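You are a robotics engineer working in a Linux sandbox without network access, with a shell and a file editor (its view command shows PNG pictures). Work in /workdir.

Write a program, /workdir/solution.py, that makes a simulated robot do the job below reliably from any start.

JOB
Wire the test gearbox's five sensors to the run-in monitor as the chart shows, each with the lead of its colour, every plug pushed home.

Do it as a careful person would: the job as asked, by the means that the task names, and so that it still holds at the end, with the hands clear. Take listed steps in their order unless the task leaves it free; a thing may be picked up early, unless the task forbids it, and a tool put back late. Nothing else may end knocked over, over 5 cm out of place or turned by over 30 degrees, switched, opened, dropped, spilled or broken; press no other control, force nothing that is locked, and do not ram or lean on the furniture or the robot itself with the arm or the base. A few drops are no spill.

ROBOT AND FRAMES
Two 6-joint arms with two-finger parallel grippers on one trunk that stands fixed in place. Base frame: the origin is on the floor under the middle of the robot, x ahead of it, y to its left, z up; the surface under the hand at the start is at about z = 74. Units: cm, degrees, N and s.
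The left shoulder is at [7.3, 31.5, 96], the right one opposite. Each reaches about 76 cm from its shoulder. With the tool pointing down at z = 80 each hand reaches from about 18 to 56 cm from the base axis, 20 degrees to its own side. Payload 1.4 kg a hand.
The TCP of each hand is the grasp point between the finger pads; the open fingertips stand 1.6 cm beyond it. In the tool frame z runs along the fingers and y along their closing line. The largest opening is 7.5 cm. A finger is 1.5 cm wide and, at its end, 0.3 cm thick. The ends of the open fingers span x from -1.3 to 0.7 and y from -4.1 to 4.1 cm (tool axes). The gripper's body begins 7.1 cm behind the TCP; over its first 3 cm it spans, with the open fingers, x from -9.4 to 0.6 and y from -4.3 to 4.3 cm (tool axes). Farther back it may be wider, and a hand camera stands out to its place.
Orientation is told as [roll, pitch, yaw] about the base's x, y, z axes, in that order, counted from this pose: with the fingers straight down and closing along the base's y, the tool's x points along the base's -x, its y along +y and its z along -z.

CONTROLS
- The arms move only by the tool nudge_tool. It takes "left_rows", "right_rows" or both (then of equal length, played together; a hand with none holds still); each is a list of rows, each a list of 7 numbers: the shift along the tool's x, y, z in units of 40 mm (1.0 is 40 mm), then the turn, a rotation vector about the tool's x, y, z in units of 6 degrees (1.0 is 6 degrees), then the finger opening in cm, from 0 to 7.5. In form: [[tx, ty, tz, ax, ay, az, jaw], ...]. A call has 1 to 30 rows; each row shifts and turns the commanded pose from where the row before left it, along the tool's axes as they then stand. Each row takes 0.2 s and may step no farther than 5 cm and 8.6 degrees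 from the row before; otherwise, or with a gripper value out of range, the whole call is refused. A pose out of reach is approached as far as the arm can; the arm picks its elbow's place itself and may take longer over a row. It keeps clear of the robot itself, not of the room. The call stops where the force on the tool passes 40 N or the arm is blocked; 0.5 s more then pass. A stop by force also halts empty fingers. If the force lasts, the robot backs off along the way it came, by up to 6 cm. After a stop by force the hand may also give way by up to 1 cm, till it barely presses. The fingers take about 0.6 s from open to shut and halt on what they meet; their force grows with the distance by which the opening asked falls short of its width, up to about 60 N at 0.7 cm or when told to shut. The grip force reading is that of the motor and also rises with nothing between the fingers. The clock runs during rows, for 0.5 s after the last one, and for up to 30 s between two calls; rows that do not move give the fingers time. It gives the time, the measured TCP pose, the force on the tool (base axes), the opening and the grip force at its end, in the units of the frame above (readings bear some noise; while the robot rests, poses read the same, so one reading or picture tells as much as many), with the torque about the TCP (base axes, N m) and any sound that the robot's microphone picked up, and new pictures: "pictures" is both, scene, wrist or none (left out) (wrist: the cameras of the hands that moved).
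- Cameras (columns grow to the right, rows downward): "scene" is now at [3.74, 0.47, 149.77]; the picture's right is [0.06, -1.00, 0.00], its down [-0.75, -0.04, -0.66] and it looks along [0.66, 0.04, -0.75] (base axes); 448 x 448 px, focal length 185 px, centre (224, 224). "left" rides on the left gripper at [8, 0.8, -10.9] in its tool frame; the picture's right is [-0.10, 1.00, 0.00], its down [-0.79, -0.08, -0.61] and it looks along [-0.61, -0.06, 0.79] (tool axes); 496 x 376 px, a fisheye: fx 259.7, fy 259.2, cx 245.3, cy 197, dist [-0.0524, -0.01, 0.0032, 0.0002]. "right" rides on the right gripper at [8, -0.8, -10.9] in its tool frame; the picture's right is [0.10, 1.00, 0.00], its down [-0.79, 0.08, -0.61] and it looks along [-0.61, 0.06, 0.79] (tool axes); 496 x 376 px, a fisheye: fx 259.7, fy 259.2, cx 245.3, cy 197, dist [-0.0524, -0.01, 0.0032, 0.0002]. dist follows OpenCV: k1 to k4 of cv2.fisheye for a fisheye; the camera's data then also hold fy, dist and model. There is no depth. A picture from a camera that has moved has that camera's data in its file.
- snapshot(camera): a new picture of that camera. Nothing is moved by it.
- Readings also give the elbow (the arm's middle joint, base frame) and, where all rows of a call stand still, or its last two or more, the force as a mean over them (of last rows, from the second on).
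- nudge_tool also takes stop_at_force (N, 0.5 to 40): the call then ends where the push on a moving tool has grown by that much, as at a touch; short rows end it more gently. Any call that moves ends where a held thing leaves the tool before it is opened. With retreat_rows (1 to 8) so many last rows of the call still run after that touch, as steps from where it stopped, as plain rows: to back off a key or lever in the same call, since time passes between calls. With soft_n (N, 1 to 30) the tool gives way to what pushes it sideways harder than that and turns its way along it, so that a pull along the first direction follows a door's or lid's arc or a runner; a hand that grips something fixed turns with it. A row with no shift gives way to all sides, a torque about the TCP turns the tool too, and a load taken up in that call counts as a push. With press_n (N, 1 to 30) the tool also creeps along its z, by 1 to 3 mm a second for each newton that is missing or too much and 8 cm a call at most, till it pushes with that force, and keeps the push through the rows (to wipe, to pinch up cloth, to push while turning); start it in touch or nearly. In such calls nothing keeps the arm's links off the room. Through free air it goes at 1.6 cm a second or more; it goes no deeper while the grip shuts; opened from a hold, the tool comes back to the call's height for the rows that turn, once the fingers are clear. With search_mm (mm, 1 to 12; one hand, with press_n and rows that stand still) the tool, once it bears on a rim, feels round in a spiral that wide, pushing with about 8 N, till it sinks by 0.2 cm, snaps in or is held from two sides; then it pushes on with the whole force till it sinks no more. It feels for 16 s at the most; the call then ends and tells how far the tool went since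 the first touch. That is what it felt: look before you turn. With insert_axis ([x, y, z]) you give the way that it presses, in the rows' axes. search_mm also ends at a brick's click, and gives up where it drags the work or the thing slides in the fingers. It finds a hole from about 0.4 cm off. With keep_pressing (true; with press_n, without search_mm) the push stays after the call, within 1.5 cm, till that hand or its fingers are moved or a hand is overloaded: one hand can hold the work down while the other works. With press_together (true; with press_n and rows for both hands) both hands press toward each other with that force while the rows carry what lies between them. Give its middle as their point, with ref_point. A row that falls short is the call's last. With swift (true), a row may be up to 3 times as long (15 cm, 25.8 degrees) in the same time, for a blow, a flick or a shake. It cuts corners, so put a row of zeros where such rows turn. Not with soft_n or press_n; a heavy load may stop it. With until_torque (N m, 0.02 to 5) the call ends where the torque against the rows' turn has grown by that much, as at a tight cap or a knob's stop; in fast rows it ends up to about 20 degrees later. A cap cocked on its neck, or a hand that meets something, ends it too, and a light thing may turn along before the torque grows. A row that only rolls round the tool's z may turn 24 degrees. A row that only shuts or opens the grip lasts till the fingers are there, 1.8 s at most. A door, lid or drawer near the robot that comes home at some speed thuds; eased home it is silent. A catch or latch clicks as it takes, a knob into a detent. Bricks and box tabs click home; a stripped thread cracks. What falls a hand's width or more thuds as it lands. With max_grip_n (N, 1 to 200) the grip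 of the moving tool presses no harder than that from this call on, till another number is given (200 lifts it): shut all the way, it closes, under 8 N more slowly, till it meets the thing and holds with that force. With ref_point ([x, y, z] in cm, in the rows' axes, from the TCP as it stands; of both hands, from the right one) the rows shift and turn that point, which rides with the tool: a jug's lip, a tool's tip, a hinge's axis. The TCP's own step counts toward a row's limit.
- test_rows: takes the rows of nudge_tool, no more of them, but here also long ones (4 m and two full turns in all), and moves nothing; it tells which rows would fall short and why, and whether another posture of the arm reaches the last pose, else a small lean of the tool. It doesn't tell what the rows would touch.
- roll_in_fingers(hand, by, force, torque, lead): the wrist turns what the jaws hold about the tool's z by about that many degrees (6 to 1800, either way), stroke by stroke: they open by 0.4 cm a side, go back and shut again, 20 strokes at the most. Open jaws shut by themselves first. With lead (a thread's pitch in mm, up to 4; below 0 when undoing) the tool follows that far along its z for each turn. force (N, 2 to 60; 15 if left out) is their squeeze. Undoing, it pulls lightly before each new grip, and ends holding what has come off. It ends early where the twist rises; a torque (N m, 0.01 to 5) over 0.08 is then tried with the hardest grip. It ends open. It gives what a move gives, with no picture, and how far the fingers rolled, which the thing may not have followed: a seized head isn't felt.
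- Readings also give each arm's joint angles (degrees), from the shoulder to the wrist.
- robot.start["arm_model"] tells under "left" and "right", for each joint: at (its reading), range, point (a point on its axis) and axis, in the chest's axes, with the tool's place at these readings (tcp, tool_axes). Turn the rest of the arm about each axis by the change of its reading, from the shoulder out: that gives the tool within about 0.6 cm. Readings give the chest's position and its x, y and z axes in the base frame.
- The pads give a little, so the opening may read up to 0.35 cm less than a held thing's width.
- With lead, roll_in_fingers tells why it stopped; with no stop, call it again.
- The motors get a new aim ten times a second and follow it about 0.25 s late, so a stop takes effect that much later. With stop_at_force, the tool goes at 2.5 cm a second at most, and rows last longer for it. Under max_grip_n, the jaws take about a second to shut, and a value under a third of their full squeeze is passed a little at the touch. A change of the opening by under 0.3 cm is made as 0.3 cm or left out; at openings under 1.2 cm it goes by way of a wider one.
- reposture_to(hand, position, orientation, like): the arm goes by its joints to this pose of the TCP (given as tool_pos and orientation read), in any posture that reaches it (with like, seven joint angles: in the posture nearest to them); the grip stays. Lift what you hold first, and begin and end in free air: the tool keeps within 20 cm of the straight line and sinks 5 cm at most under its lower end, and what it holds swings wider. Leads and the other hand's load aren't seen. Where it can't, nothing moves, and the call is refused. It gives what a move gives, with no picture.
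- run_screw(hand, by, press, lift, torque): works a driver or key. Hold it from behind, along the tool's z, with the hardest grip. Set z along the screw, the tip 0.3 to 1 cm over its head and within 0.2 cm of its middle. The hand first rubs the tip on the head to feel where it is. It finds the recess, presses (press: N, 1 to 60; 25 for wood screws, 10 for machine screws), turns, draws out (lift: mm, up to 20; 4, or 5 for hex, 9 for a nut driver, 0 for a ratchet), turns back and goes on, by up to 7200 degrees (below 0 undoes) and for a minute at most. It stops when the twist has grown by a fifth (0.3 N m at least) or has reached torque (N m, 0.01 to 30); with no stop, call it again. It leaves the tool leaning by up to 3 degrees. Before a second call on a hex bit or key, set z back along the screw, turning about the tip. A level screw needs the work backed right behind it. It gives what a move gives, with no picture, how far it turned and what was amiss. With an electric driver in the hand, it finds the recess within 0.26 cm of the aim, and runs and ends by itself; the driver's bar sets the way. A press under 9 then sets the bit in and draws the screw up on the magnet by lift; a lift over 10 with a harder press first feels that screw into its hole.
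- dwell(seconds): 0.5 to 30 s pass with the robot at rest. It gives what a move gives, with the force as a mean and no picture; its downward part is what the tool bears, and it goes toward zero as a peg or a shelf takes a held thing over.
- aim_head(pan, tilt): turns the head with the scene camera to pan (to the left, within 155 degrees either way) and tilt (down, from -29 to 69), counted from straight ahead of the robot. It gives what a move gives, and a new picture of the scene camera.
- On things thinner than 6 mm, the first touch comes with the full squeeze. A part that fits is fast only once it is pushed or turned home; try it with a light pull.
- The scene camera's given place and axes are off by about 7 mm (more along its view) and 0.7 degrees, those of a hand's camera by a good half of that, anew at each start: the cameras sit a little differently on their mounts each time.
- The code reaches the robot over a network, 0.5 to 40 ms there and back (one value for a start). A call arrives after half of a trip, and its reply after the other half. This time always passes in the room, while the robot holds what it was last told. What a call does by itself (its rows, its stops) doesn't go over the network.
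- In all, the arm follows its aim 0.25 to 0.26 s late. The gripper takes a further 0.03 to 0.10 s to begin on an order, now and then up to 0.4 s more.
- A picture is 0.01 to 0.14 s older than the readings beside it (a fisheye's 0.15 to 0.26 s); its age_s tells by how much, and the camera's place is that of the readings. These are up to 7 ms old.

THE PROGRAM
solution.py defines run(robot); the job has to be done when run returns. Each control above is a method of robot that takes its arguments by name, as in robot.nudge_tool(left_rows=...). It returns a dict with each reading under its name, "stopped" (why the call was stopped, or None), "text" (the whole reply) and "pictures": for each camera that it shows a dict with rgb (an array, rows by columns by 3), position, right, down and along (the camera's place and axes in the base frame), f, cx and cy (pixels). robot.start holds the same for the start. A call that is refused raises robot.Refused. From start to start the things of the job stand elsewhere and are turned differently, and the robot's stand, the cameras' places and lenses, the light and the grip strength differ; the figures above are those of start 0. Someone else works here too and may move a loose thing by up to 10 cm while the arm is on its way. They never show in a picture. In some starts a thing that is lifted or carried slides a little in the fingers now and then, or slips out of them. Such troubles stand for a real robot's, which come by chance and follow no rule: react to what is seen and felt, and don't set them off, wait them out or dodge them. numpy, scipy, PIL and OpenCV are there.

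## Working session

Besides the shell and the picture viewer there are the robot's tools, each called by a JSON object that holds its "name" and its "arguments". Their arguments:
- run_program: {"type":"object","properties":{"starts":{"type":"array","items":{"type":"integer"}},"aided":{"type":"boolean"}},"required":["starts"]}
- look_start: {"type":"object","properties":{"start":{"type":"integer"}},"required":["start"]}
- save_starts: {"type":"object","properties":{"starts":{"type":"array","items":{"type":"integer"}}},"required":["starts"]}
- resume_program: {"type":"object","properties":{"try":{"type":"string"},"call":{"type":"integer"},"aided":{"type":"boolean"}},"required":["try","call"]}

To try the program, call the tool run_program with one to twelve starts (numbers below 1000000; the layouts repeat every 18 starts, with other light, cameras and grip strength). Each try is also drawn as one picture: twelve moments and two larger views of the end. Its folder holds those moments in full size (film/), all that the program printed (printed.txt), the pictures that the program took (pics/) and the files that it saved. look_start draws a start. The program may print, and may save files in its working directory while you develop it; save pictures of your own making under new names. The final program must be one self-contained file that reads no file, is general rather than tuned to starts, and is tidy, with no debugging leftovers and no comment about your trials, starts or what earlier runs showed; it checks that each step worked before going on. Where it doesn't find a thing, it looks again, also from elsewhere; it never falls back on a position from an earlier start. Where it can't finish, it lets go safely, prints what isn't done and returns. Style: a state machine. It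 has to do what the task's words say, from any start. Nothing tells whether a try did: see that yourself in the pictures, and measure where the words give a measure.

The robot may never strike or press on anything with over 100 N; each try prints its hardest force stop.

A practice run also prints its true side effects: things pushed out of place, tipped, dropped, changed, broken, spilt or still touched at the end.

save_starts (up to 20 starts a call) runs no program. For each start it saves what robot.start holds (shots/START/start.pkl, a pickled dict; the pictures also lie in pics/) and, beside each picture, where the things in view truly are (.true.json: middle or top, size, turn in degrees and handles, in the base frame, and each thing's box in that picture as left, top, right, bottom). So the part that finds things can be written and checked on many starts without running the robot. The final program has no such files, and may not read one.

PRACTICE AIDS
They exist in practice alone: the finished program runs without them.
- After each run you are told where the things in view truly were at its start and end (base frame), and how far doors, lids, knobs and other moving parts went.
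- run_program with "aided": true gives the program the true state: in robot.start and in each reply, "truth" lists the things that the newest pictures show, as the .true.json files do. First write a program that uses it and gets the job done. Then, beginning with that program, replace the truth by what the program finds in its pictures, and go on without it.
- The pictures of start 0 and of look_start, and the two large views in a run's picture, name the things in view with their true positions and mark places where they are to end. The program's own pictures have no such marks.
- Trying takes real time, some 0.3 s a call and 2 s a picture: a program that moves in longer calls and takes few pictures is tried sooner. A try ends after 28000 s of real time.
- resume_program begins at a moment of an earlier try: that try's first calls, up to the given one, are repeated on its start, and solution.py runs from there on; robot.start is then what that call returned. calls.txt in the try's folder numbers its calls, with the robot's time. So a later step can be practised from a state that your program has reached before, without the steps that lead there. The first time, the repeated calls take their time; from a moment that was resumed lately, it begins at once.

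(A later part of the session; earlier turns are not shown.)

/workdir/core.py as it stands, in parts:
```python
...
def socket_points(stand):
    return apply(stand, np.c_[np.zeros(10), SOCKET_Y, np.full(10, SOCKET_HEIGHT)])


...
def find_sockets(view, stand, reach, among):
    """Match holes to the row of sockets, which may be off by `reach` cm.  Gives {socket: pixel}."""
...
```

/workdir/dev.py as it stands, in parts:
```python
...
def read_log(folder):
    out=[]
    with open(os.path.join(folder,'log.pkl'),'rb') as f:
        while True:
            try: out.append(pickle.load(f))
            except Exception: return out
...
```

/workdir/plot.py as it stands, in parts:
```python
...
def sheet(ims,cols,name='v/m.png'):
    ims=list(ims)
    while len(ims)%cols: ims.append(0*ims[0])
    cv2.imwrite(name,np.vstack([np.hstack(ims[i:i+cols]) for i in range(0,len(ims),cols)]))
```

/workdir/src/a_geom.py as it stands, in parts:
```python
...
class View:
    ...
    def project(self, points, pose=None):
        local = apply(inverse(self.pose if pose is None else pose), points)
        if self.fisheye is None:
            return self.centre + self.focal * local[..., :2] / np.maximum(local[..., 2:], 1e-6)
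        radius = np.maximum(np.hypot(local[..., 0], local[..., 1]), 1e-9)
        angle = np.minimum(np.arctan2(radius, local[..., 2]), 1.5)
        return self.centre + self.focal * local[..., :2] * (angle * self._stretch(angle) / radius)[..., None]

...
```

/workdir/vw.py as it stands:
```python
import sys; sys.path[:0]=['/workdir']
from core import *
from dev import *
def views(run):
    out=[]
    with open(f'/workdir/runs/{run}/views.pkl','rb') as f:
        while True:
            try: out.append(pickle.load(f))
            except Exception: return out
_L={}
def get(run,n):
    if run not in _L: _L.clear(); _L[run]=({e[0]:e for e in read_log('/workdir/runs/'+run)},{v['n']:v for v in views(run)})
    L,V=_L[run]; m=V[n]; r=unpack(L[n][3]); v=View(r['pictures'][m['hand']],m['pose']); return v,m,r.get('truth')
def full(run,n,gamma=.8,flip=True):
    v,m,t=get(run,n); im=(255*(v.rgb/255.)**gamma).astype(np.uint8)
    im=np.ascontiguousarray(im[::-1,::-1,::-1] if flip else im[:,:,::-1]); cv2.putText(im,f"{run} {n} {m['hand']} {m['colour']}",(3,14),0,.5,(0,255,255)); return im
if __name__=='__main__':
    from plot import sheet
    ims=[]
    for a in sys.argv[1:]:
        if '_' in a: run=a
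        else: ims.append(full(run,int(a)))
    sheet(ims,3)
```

```bash
cd /workdir && python vw.py 031_start0 390 393 512 031_start10 349 352 346; ls runs/031_start10/film; python - <<'E'
import sys; sys.path[:0]=['/workdir']
from dev import *
L={e[0]:e for e in read_log('runs/031_start10')}
for n in range(354,364):
    r=L[n][3]; print(n,L[n][1],r['time'],r.get('heard'),r['left_gripper_width'],r['left_tool_pos'],r['left_orientation'],r['left_contact_force'],[(t['name'],t['centre']) for t in r.get('truth') or [] if 'green' in t['name']])
E
```

```text
00_0s.png
01_28s.png
02_83s.png
03_121s.png
04_174s.png
05_279s.png
06_388s.png
07_613s.png
08_716s.png
09_841s.png
10_1037s.png
11_1177s.png
354 nudge_tool 609.7 None 1.39 [43.77, 37.99, 74.94] [1.6, -42.6, -8.4] [-0.4, -0.1, 2.9] [('green lead', [56.0, 42.2, 74.3]), ('green plug', [41.2, 38.5, 74.7]), ('green plug', [42.1, 32.5, 74.7])]
355 nudge_tool 612.8 None 1.39 [43.96, 35.3, 109.54] [4.5, -52.9, 2.1] [-0.7, 0.1, -1.2] [('green lead', [51.1, 41.1, 92.7]), ('green plug', [41.4, 35.2, 109.0]), ('green plug', [41.7, 30.1, 75.0])]
356 nudge_tool 615.3 None 1.39 [39.28, 32.29, 133.3] [132.0, -86.1, -128.3] [-1.0, 0.6, -5.7] [('green lead', [42.7, 33.0, 108.2]), ('green plug', [37.3, 32.3, 132.1]), ('green plug', [45.0, 31.2, 76.7])]
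357 nudge_tool 617.8 None 1.39 [35.67, 47.25, 132.08] [88.4, -86.2, -59.4] [0.7, -2.3, -7.4] [('green lead', [40.5, 41.4, 107.3]), ('green plug', [33.8, 46.9, 130.7]), ('green plug', [44.7, 30.1, 77.8])]
358 nudge_tool 619.0 None 1.39 [32.62, 47.35, 137.28] [158.8, -79.9, -126.6] [0.5, -1.1, -2.9] [('green lead', [32.4, 53.5, 113.4]), ('green plug', [30.8, 47.3, 136.0]), ('green plug', [31.3, 57.8, 82.8])]
359 nudge_tool 620.1 None 1.39 [30.73, 47.14, 138.34] [165.7, -79.4, -133.9] [0.6, -0.8, -2.3] [('green lead', [28.5, 58.6, 116.1]), ('green plug', [28.9, 47.0, 137.0]), ('green plug', [25.7, 69.8, 87.5])]
360 reposture_to 620.8 None 1.39 [30.76, 47.15, 138.33] [166.1, -79.4, -134.4] [0.7, 0.3, -0.3] [('green lead', [34.1, 44.0, 115.4]), ('green plug', [28.9, 47.0, 137.0]), ('green plug', [38.8, 34.4, 86.4])]
361 nudge_tool 626.4 None 1.39 [36.22, 46.3, 76.83] [0.4, -42.6, -1.8] [0.1, -0.2, 2.3] [('green lead', [26.6, 49.8, 58.4]), ('green plug', [33.5, 46.7, 76.5]), ('green plug', [23.9, 49.9, 29.1])]
362 nudge_tool 627.5 thud 3.98 [36.3, 46.26, 76.8] [0.3, -42.9, -1.9] [0.3, 1.4, 1.8] [('green lead', [24.6, 56.6, 1.0]), ('green plug', [10.5, 54.0, 1.4]), ('green plug', [33.5, 52.2, 1.0])]
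363 nudge_tool 629.5 None 3.98 [36.44, 46.32, 82.95] [0.8, -43.0, -2.5] [-0.2, -0.2, -1.7] [('green lead', [24.0, 57.4, 0.4]), ('green plug', [10.4, 54.8, 1.1]), ('green plug', [33.5, 45.5, 0.7])]
```

View /workdir/v/m.png

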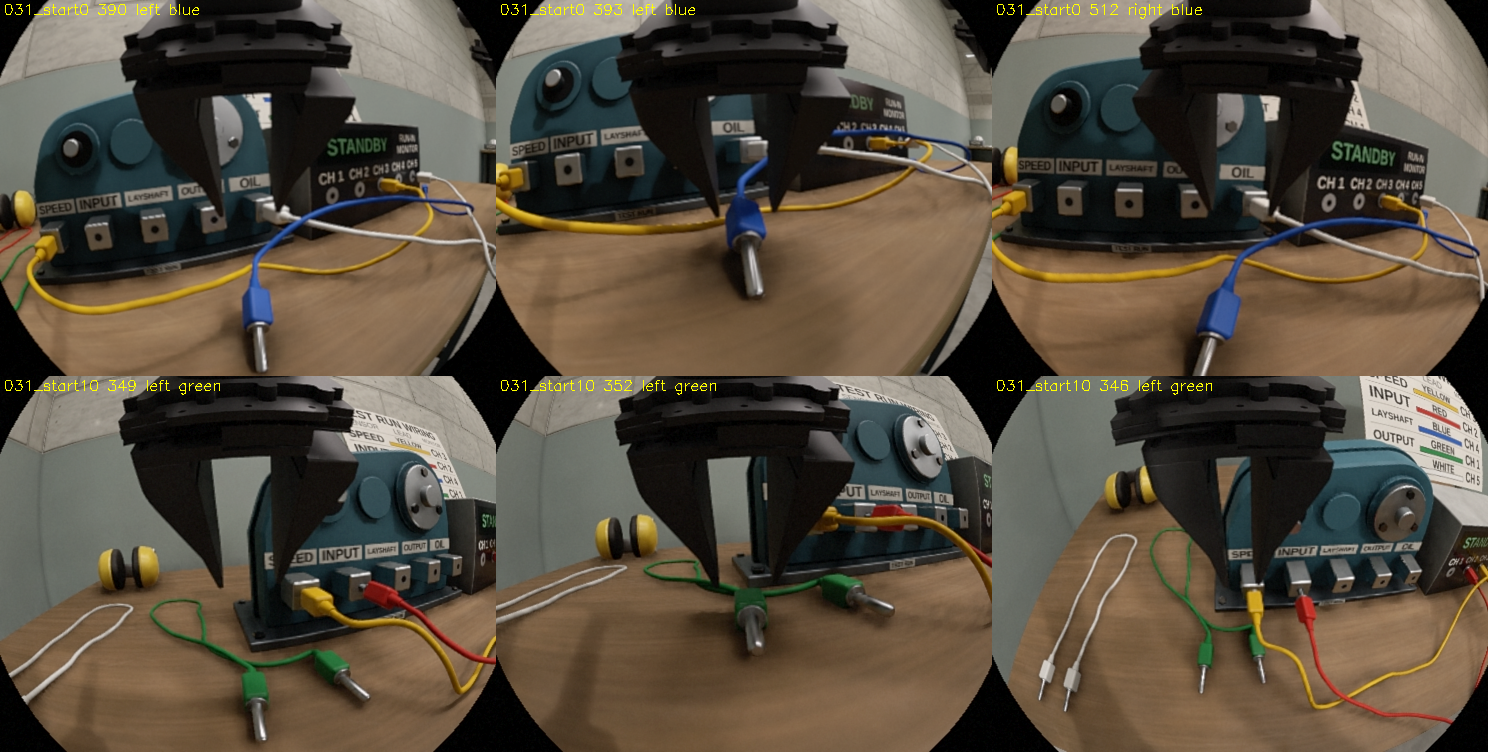

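```bash
cd /workdir && awk '$1>=397 && $1<=600' runs/031_start6/dev.txt | grep -vE "rehearsed|mouth" | cut -c1-170 | head -90
```

```text
397 seat 5 [3,2,8] -0.09 0.93 0.99  T [43.1, 36.7, 75.0]/-67/90 [48.0, -3.0, 79.0]/0/90
400 survey 1.01 49.99 {green:[<42.4,36.8,74.75,114>]}
403 hover <42.4,36.4,74.75,115> 0.66 0.00 False 45.00 left
403 above <42.1,36.9,74.78,116> -2.46 0.44
406 low <42.1,37.1,74.92,115> -3.44 0.34  T [43.1, 36.7, 75.0]/-67/90 [48.0, -3.0, 79.0]/0/90
408 gripping [ 0.08 -0.02  0.07] [-1.9 -0.2  1.1]
409 !! green, take_plug: the fingers shut to 1.89 cm, so not on the plug alone
414 survey -4.51 38.13 {green:[<42.4,36.6,74.75,115>]}
417 hover <42.2,36.4,74.75,115> 0.66 0.00 False 45.00 left
417 above <41.5,38.3,75.88,116> -5.90 0.71
420 low <41.5,38.2,75.67,116> -3.97 0.31  T [42.9, 36.6, 75.0]/-67/90 [48.0, -3.0, 79.0]/0/90
421 gripping [-0.08 -0.06  0.02] [-0.5  0.4  0.6]
422 !! green, take_plug: the fingers shut to 0.0 cm, so not on the plug alone
427 survey -4.45 38.00 {green:[<40.9,35.3,74.75,129>]}
430 hover <41.0,35.1,74.75,129> 0.65 0.00 False 45.00 left
430 above <40.4,35.6,74.83,130> -2.19 0.46
433 low <40.2,36.1,75.17,130> -5.02 0.46  T [41.0, 35.2, 75.0]/-53/90 [48.0, -3.0, 79.0]/0/90
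435 gripping [0.04 0.03 0.08] [ 0.5  0.2 -0.4]
436 gripped 1.40 False False
436 placing <33.9,48.3,74.75,121>
440 set down  T [34.8, 40.8, 75.0]/-45/90 [48.0, -3.0, 79.0]/0/90
443 survey -11.00 50.00 {green:[<34.6,40.8,74.75,137>]}
446 hover <34.7,40.5,74.75,137> 0.69 0.00 False 45.00 left
446 above <33.5,41.8,75.65,137> -6.63 0.77
449 low <33.8,41.4,75.01,137> -3.65 0.81  T [34.8, 40.8, 75.0]/-45/90 [48.0, -3.0, 79.0]/0/90
451 gripping [-0.21 -0.12  0.02] [-0.6  1.   0.9]
452 gripped 1.38 False False
452 placing <36.4,46.4,74.75,115>
456 set down  T [36.2, 40.1, 75.0]/-47/90 [48.0, -3.0, 79.0]/0/90
459 survey -10.00 48.00 {green:[<36.0,40.2,74.75,135>]}
464 seat 5 [8,3,2] -0.17 0.93 0.99  T [36.2, 40.1, 75.0]/-47/90 [48.0, -3.0, 79.0]/0/90
467 unplugged -4.68
467 spot <40.3,-39.5,74.75,-80> 3 0.25
469 hung  T [32.4, 6.8, 83.8]/-41/35 [40.8, -0.3, 145.7]/40/155
470 over spot
471 laid  T [35.6, -40.1, 75.1]/-127/90 [39.4, -18.4, 117.1]/17/111
476 held [3,2,5] 1.40 0.78 [-0.17  0.01  0.04] 0.71 -2.43 [-0.05 -1.29]  T [34.9, -38.8, 74.7]/-123/90 [42.8, 11.5, 77.7]/1/91
479 entered 1.06 [0.04 0.05] [-9.  -4.3  2.6]
481 held [5,2] 1.40 0.88 [-0.04  0.01 -0.02] -2.38 0.88 [0.03 0.06]  T [34.8, -38.3, 74.7]/-121/90 [46.1, 11.6, 78.9]/1/91
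482 pushed 13.00 -0.81 [0.04 0.21] [-17.9  -7.1   2.8] 
483 pushed 17.00 0.26 [0.11 0.31] [-19.4  -6.6   0.5] snap
488 seat 3 [5,2] -0.11 0.86 1.00  T [34.5, -37.2, 74.7]/-123/90 [48.0, 11.6, 79.0]/0/91
491 survey -10.07 -38.01 {green:[<37.5,-34.4,74.75,-120>]}
494 hover <37.7,-34.2,74.75,-121> 0.72 0.00 False 45.00 right
494 above <37.4,-34.7,74.85,-121> -2.07 0.76
497 low <37.4,-34.8,74.74,-121> -0.36 0.55  T [34.5, -37.2, 74.7]/-123/90 [48.0, 11.6, 79.0]/0/91
498 gripping [-0.1   0.04 -0.04] [1.4 0.2 1.2]
499 gripped 1.40 False False
499 placing <37.9,-39.6,74.75,-101>
503 set down  T [34.5, -39.7, 74.8]/-125/89 [48.0, 11.6, 79.0]/0/91
506 survey -11.00 -38.00 {green:[<37.8,-37.0,74.75,-122>]}
509 hover <38.1,-36.5,74.75,-123> 0.74 0.00 False 45.00 right
509 above <37.6,-37.3,74.98,-123> 0.83 0.77
512 low <37.5,-37.4,75.00,-123> 1.50 0.57  T [34.5, -39.7, 74.8]/-125/89 [48.0, 11.6, 79.0]/0/91
513 gripping [-0.06  0.03 -0.  ] [-2.1  1.7  1. ]
514 gripped 1.40 False False
514 placing <37.9,-39.6,74.75,-101>
518 set down  T [34.1, -40.0, 74.8]/-127/89 [48.0, 11.6, 79.0]/0/91
521 survey -11.00 -38.00 {green:[<37.5,-37.4,74.75,-124>]}
525 seat 3 [2,5] -0.16 0.80 0.98  T [34.1, -40.0, 74.8]/-127/89 [48.0, 11.6, 79.0]/0/91
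531 unplugged -4.60
531 spot <47.3,48.9,74.75,60> 5 0.13
533 hung  T [43.0, 1.3, 82.4]/-164/35 [40.7, -2.4, 144.8]/-43/156
534 over spot
535 laid  T [47.7, 44.3, 74.7]/-84/90 [41.8, 29.1, 116.4]/-1/108
540 held [2,3,5,8] 1.38 0.83 [-0.41 -0.   -0.02] 3.45 -2.68 [ 0.14 -1.36]  T [46.4, 42.2, 74.8]/-76/90 [42.8, -2.9, 77.7]/0/88
543 entered 1.39 [0.24 0.14] [-7.3  3.3  2.6]
545 held [2,3,8] 1.38 0.84 [-0.05  0.01 -0.01] -0.74 1.23 [0.07 0.08]  T [45.6, 40.4, 74.8]/-79/90 [46.7, -3.0, 79.0]/-1/90
546 pushed 13.00 -0.09 [0.26 0.35] [-11.1  -3.7   0.1] snap
551 seat 5 [3,2,8] -0.13 0.92 0.99  T [45.6, 40.3, 74.8]/-79/90 [48.0, -3.0, 79.0]/0/91
554 survey 1.01 50.00 {green:[<44.3,40.4,74.75,103>]}
557 hover <44.0,40.0,74.75,103> 0.73 0.00 False 45.00 left
557 above <43.9,40.4,74.68,103> -3.12 0.81
560 low <43.9,40.5,74.57,103> -2.20 0.58  T [45.6, 40.3, 74.8]/-79/90 [48.0, -3.0, 79.0]/0/91
561 gripping [-0.16  0.    0.03] [-2.6 -1.   0.9]
562 gripped 1.40 False False
562 placing <33.8,48.3,74.75,121>
566 set down  T [35.0, 46.1, 75.5]/-53/104 [48.0, -3.0, 79.0]/0/91
569 survey -11.00 50.00 {green:[<34.7,46.0,74.75,127>]}
572 hover <33.1,47.0,74.75,129> 0.81 -6.00 True 45.00 left
575 hover <33.2,47.1,74.75,129> 0.81 -6.00 True 45.00 left
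575 above <33.5,46.6,74.95,130> -6.50 0.94
578 low <33.5,46.6,75.01,130> -11.27 0.85  T [35.0, 46.1, 75.5]/-53/104 [48.0, -3.0, 79.0]/0/91
579 gripping [-0.11  0.02  0.13] [-2.1  0.1  1.1]
580 gripped 1.38 True True
585 held [2] 1.38 0.92 [-0.01 -0.06 -0.1 ] -1.90 -2.23 [-0.22 -0.77]  T [42.7, 11.4, 78.1]/-180/92 [48.0, -3.0, 79.0]/0/90
589 held [2,3] 1.38 0.89 [0.01 0.02 0.  ] -0.43 -2.29 [ 0.01 -1.15]  T [42.6, 11.6, 77.8]/-180/90 [48.0, -3.0, 79.0]/0/90
592 entered 1.41 [0.14 0.06] [-8.9  2.8  2.5]
594 held [2] 1.38 0.75 [-0.04 -0.01 -0.04] -0.55 1.35 [0.04 0.02]  T [46.2, 11.6, 79.0]/-180/89 [48.0, -3.0, 79.0]/0/90
595 !! green, push: stopped in row 15 (left hand): the arm was blocked; the commanded pose is now the measured one
```

```bash
cd /workdir && python vw.py 031_start6 403 406 419 031_start4 478 869 866; awk '$1>=440 && $1<=560' runs/031_start4/dev.txt | grep -vE "rehearsed|mouth" | cut -c1-170 | head -60
```

```text
444 seat 1 [4] 0.21 0.90 0.99  T [48.0, -3.2, 79.0]/-180/91 [48.0, 27.6, 79.0]/65/91
444 lead white [[0.63,white]]
447 survey -9.59 56.00 {white:[<36.4,60.3,74.75,180>,<36.4,65.1,74.75,180>]}
450 hover <36.9,60.5,74.75,180> 0.73 0.00 False 45.00 left
450 above <36.1,60.5,74.99,180> -0.90 0.74
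453 low <35.9,60.5,75.00,-179> -0.98 0.82  T [36.1, 63.6, 74.7]/-182/90 [35.9, 58.8, 74.7]/-182/90
454 gripping [-0.05 -0.2  -0.06] [ 0.6 -0.6  0.8]
455 gripped 1.40 False False
455 spot <44.1,51.5,74.75,68> None 0.09
457 hung  T [47.6, 46.8, 83.8]/27/11 [34.5, 49.5, 135.1]/-146/36
458 over spot
459 laid  T [56.2, 48.2, 74.7]/-28/90 [29.4, 30.7, 108.6]/-177/77
462 set down  T [56.5, 45.9, 74.7]/-131/90 [36.7, -5.3, 76.2]/-102/79
465 survey -3.00 48.00 {}
468 survey -11.00 -5.74 {white:[<40.0,-3.0,74.75,-139>]}
471 hover <41.2,-0.0,74.75,-122> 0.51 0.00 False 45.00 left
474 hover <40.2,-0.0,74.75,-136> 0.55 -6.00 False 45.00 left
474 above <39.7,-0.6,75.48,-134> 1.68 0.75
477 low <39.7,-0.6,75.48,-134> 1.68 0.00  T [56.5, 45.9, 74.7]/-131/90 [36.7, -5.3, 76.3]/-102/80
480 gripping [0.3  0.17 0.22] [0.6 1.  2. ]
481 !! white, take_plug: the fingers shut to 1.15 cm, so not on the plug alone
486 survey -9.11 -6.34 {white:[<39.1,-2.7,74.75,-140>]}
491 hover <40.2,-0.3,74.75,-118> 0.52 0.00 False 45.00 right
494 hover <39.4,0.8,74.75,-140> 0.48 0.00 False 45.00 right
497 hover <40.2,-0.8,74.75,-135> 0.65 0.00 False 45.00 right
497 above <39.2,-1.6,75.81,-135> 1.08 0.86
500 low <39.2,-1.6,75.77,-135> 0.91 0.36  T [56.5, 45.9, 74.7]/-131/90 [36.0, -4.9, 76.0]/-98/78
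501 gripping [-0.11 -0.06 -0.02] [-2.7 -1.6  1.8]
502 gripped 1.40 False False
502 spot <55.6,-44.1,74.75,-49> None 0.07
504 hung  T [35.1, -9.2, 83.4]/74/10 [32.8, -8.0, 134.3]/-53/23
505 over spot
506 laid  T [54.0, -46.7, 74.7]/-60/90 [31.5, -29.8, 108.6]/-90/64
509 set down  T [52.0, -41.4, 74.7]/-73/90 [36.0, 10.2, 75.3]/-196/68
512 survey 4.00 -46.00 {white:[<53.8,-38.2,74.75,-71>]}
515 hover <53.6,-38.3,74.75,-71> 0.82 0.00 True 45.00 right
515 above <53.5,-38.1,74.94,-71> 5.14 0.98
518 low <53.5,-38.3,74.82,-70> 4.09 0.68  T [52.0, -41.4, 74.7]/-73/90 [36.0, 10.2, 75.3]/-196/68
520 gripping [ 0.    0.07 -0.01] [-0.6 -0.2 -0.1]
521 gripped 1.37 True True
521 spot <51.3,-36.3,74.75,-55> 4 0.15
523 hung  T [41.0, -0.4, 145.7]/38/162 [42.6, -4.1, 83.5]/-91/28
524 over spot
525 laid  T [42.3, -18.7, 116.9]/15/113 [47.6, -34.1, 74.7]/89/90
530 held [4] 1.37 0.85 [ 0.04  0.02 -0.18] -2.78 -1.97 [-1.31 -1.3 ]  T [43.1, 11.0, 77.7]/0/93 [43.5, -35.1, 75.2]/78/99
534 held [] 1.37 0.83 [ 0.02 -0.01  0.01] 0.52 -2.19 [ 0.11 -1.31]  T [42.8, 12.2, 77.8]/1/91 [43.5, -35.0, 75.3]/77/101
538 held [] 1.37 0.81 [0.06 0.   0.  ] 0.88 -2.19 [ 0.03 -1.65]  T [42.8, 11.9, 77.5]/1/92 [43.5, -35.0, 75.3]/77/101
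541 entered 0.24 [ 0.21 -0.34] [-11.4  -5.6   3.2]
543 held [4] 1.37 0.85 [-0.01  0.01 -0.05] -2.29 0.25 [-0.59 -0.58]  T [45.0, 11.8, 78.7]/3/90 [43.5, -35.0, 75.3]/78/101
548 held [4] 1.37 0.85 [-0.01  0.02 -0.04] -2.09 -1.88 [-0.59 -0.98]  T [42.8, 11.8, 78.0]/0/92 [43.2, -34.7, 75.1]/74/97
551 entered 0.23 [ 0.08 -0.13] [-11.8  -4.7   2.8]
553 held [] 1.37 0.87 [-0.01  0.   -0.  ] -0.14 0.23 [ 0.09 -0.12]  T [45.0, 11.9, 78.9]/2/88 [43.3, -34.6, 75.2]/75/99
554 pushed 13.00 -2.42 [ 0.29 -0.2 ] [-21.8  -8.3   4.4] 
555 pushed 17.00 -2.26 [ 0.27 -0.2 ] [-26.1  -8.2   4.8] 
560 held [] 1.37 0.87 [-0.01 -0.    0.02] 0.66 -2.07 [ 0.12 -0.95]  T [42.8, 11.8, 78.0]/0/91 [43.2, -34.5, 75.0]/75/96Traceback (most recent call last):
  File "/workdir/vw.py", line 22, in <module>
    else: ims.append(full(run,int(a)))
                     ~~~~^^^^^^^^^^^^
  File "/workdir/vw.py", line 15, in full
    v,m,t=get(run,n); im=(255*(v.rgb/255.)**gamma).astype(np.uint8)
          ~~~^^^^^^^
  File "/workdir/vw.py", line 13, in get
    L,V=_L[run]; m=V[n]; r=unpack(L[n][3]); v=View(r['pictures'][m['hand']],m['pose']); return v,m,r.get('truth')
                   ~^^^
KeyError: 419
```

```bash
cd /workdir && python vw.py 031_start6 400 406 443 491 506 554 031_start4 468 477 543
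```

```text
(no output)
```

View /workdir/v/m.png

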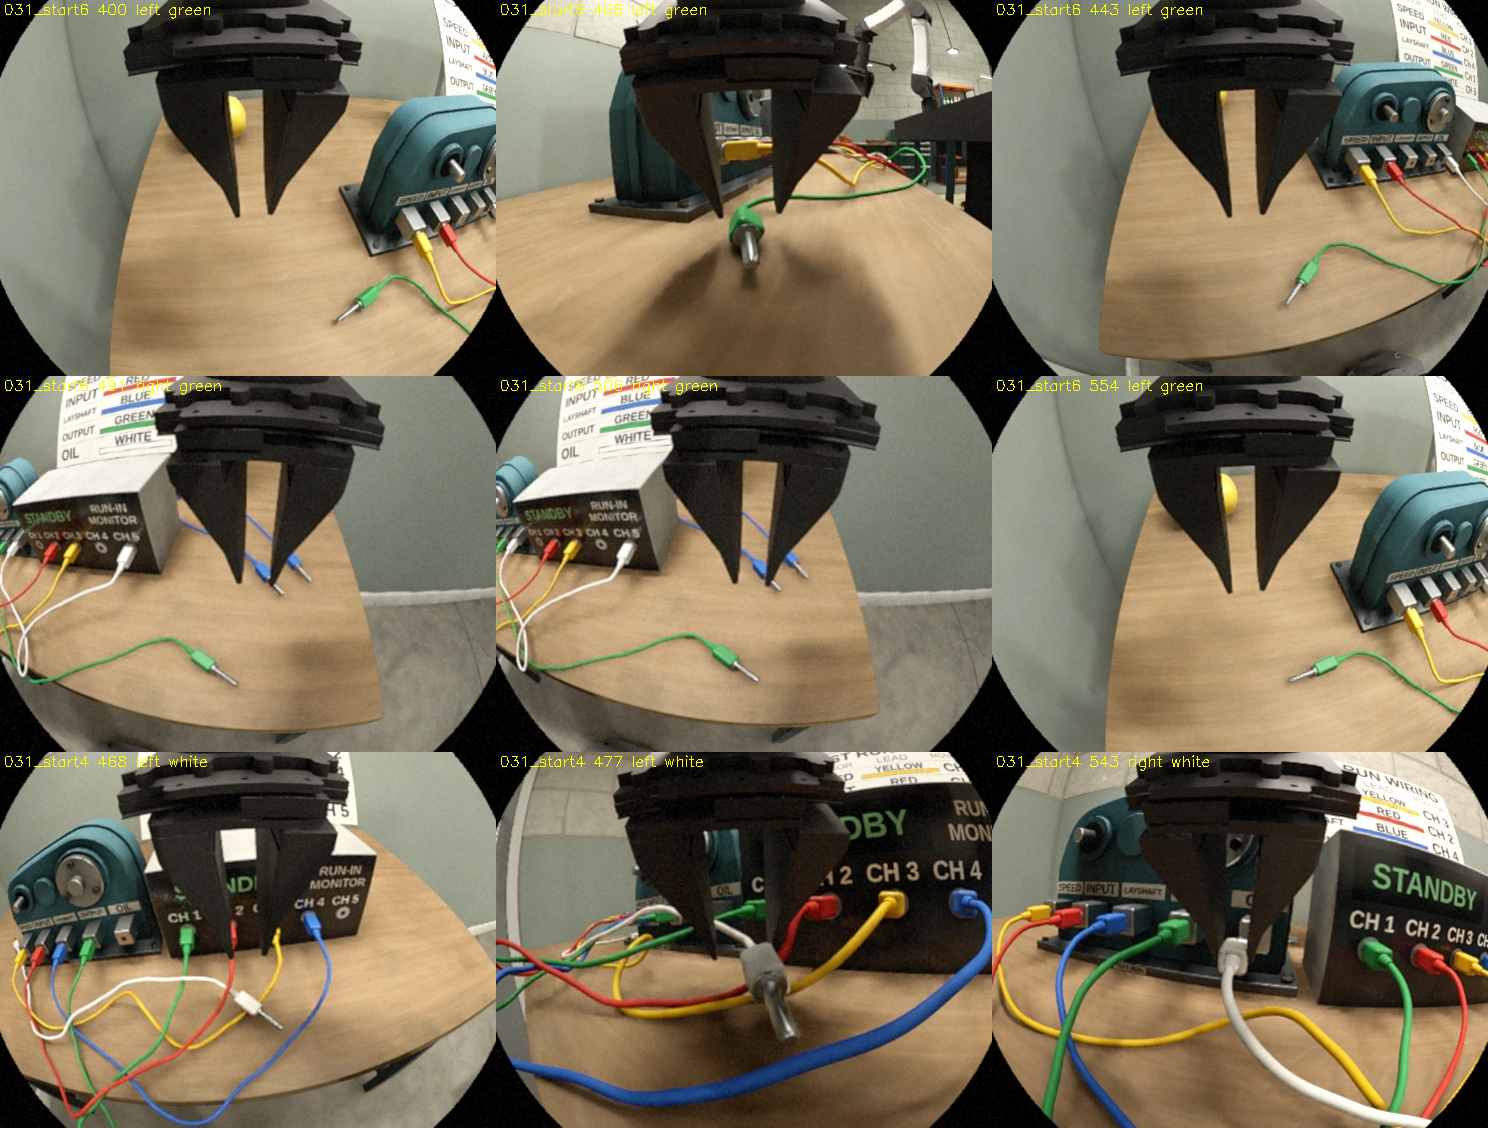

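```bash
cd /workdir && cat > hv2.py <<'E'
from vw import *
from plot import sheet
ims=[]
for a in sys.argv[1:]:
    if '_' in a: run=a; continue
    v,m,t=get(run,int(a)); P=socket_points(m['stand']); c=v.project(P[m['socket']]); Z=4; w,h=60,47
    im=cv2.getRectSubPix(v.rgb,(2*w+1,2*h+1),(float(c[0]),float(c[1]-10))); im=(255*(im/255.)**.7).astype(np.uint8)
    im=np.ascontiguousarray(cv2.resize(im,None,fx=Z,fy=Z,interpolation=cv2.INTER_CUBIC)[:,:,::-1])
    f=lambda p:tuple(np.round((p-c+[w,h+10]+.5)*Z).astype(int).tolist())
    for p in v.project(P): cv2.circle(im,f(p),3,(0,255,0),-1)
    found=find_sockets(v,m['stand'],1.0,[s for s in range(10) if s not in m['filled']])
    for p in found.values(): cv2.circle(im,f(p),7,(0,0,255),1)
    im=np.ascontiguousarray(im[::-1,::-1]); cv2.putText(im,f"{run} {a} {m['hand']} {m['socket']}",(3,14),0,.5,(0,255,255)); ims.append(im)
sheet(ims,3)
E
python hv2.py 031_start4 530 534 538 543 548 553 031_start6 677 685 690 2>&1 | tail -3; grep -E "^(6[6-9]|70)[0-9] " runs/031_start6/dev.txt | cut -c1-150
```

```text
    L,V=_L[run]; m=V[n]; r=unpack(L[n][3]); v=View(r['pictures'][m['hand']],m['pose']); return v,m,r.get('truth')
                   ~^^^
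KeyError: 677
661 hover <41.2,-11.0,74.75,157> 0.37 0.00 False 45.00 right
661 !! blue, take_plug: the plug does not lie as it was seen
666 survey -7.72 -9.59 {}
669 survey -10.00 -12.00 {}
672 survey -10.00 4.00 {blue:[<41.5,-11.2,74.75,-24>]}
675 hover <41.2,-10.9,74.75,-19> 0.47 0.00 True 45.00 right
675 above <41.2,-11.0,74.73,-20> 3.67 0.64
678 low <41.4,-11.1,74.67,-19> 2.29 0.65  T [48.0, 17.2, 79.0]/0/90 [42.0, -13.3, 74.7]/-202/90
679 gripping [-0.02 -0.09 -0.13] [-0.2  0.3  1.3]
680 gripped 1.40 True True
682 rehearsed -2.96 [ 0.5  -1.71]
685 held [8] 1.40 0.48 [-0.14  0.   -0.08] -2.45 -2.62 [ 0.39 -0.34]  T [48.0, 17.2, 79.0]/0/90 [42.4, -18.4, 78.6]/-179/92
686 rehearsed -1.54 [ 0.44 -0.17]
687 at mouth -0.91 [0.4  0.12] [-4.4  0.7 -0.2]
688 entered 0.10 [ 0.71 -1.17] [-11.7  -1.8   3.8]
690 held [8] 1.40 0.42 [-0.01  0.02  0.07] 6.13 0.12 [ 0.46 -1.21]  T [48.0, 17.2, 79.0]/0/90 [45.0, -18.2, 77.9]/-180/87
692 rehearsed -2.21 [ 0.49 -0.95]
695 held [8] 1.40 0.48 [-0.   -0.   -0.02] -0.75 -2.08 [ 0.22 -0.89]  T [48.0, 17.2, 79.0]/0/90 [42.9, -18.4, 78.0]/-180/90
696 rehearsed -1.19 [0.45 0.1 ]
697 at mouth -0.50 [0.19 0.23] [-3.7  0.6  1. ]
698 entered 0.30 [ 0.11 -0.1 ] [-18.9  -2.5  12.7]
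700 held [8] 1.40 0.53 [0.01 0.   0.04] 4.22 0.74 [0.97 0.13]  T [48.0, 17.2, 79.0]/0/90 [45.1, -18.5, 79.0]/-181/88
702 rehearsed -2.20 [ 0.37 -1.  ]
705 held [8] 1.40 0.43 [ 0.01 -0.   -0.03] -0.38 -2.10 [ 0.2  -0.77]  T [48.0, 17.2, 79.0]/0/90 [42.9, -18.4, 78.2]/-180/90
706 rehearsed -1.19 [0.54 0.06]
707 at mouth -0.32 [0.23 0.25] [-3.2 -0.1  0.5]
708 entered 0.17 [ 0.32 -1.03] [-11.   -0.1   4.1]
```

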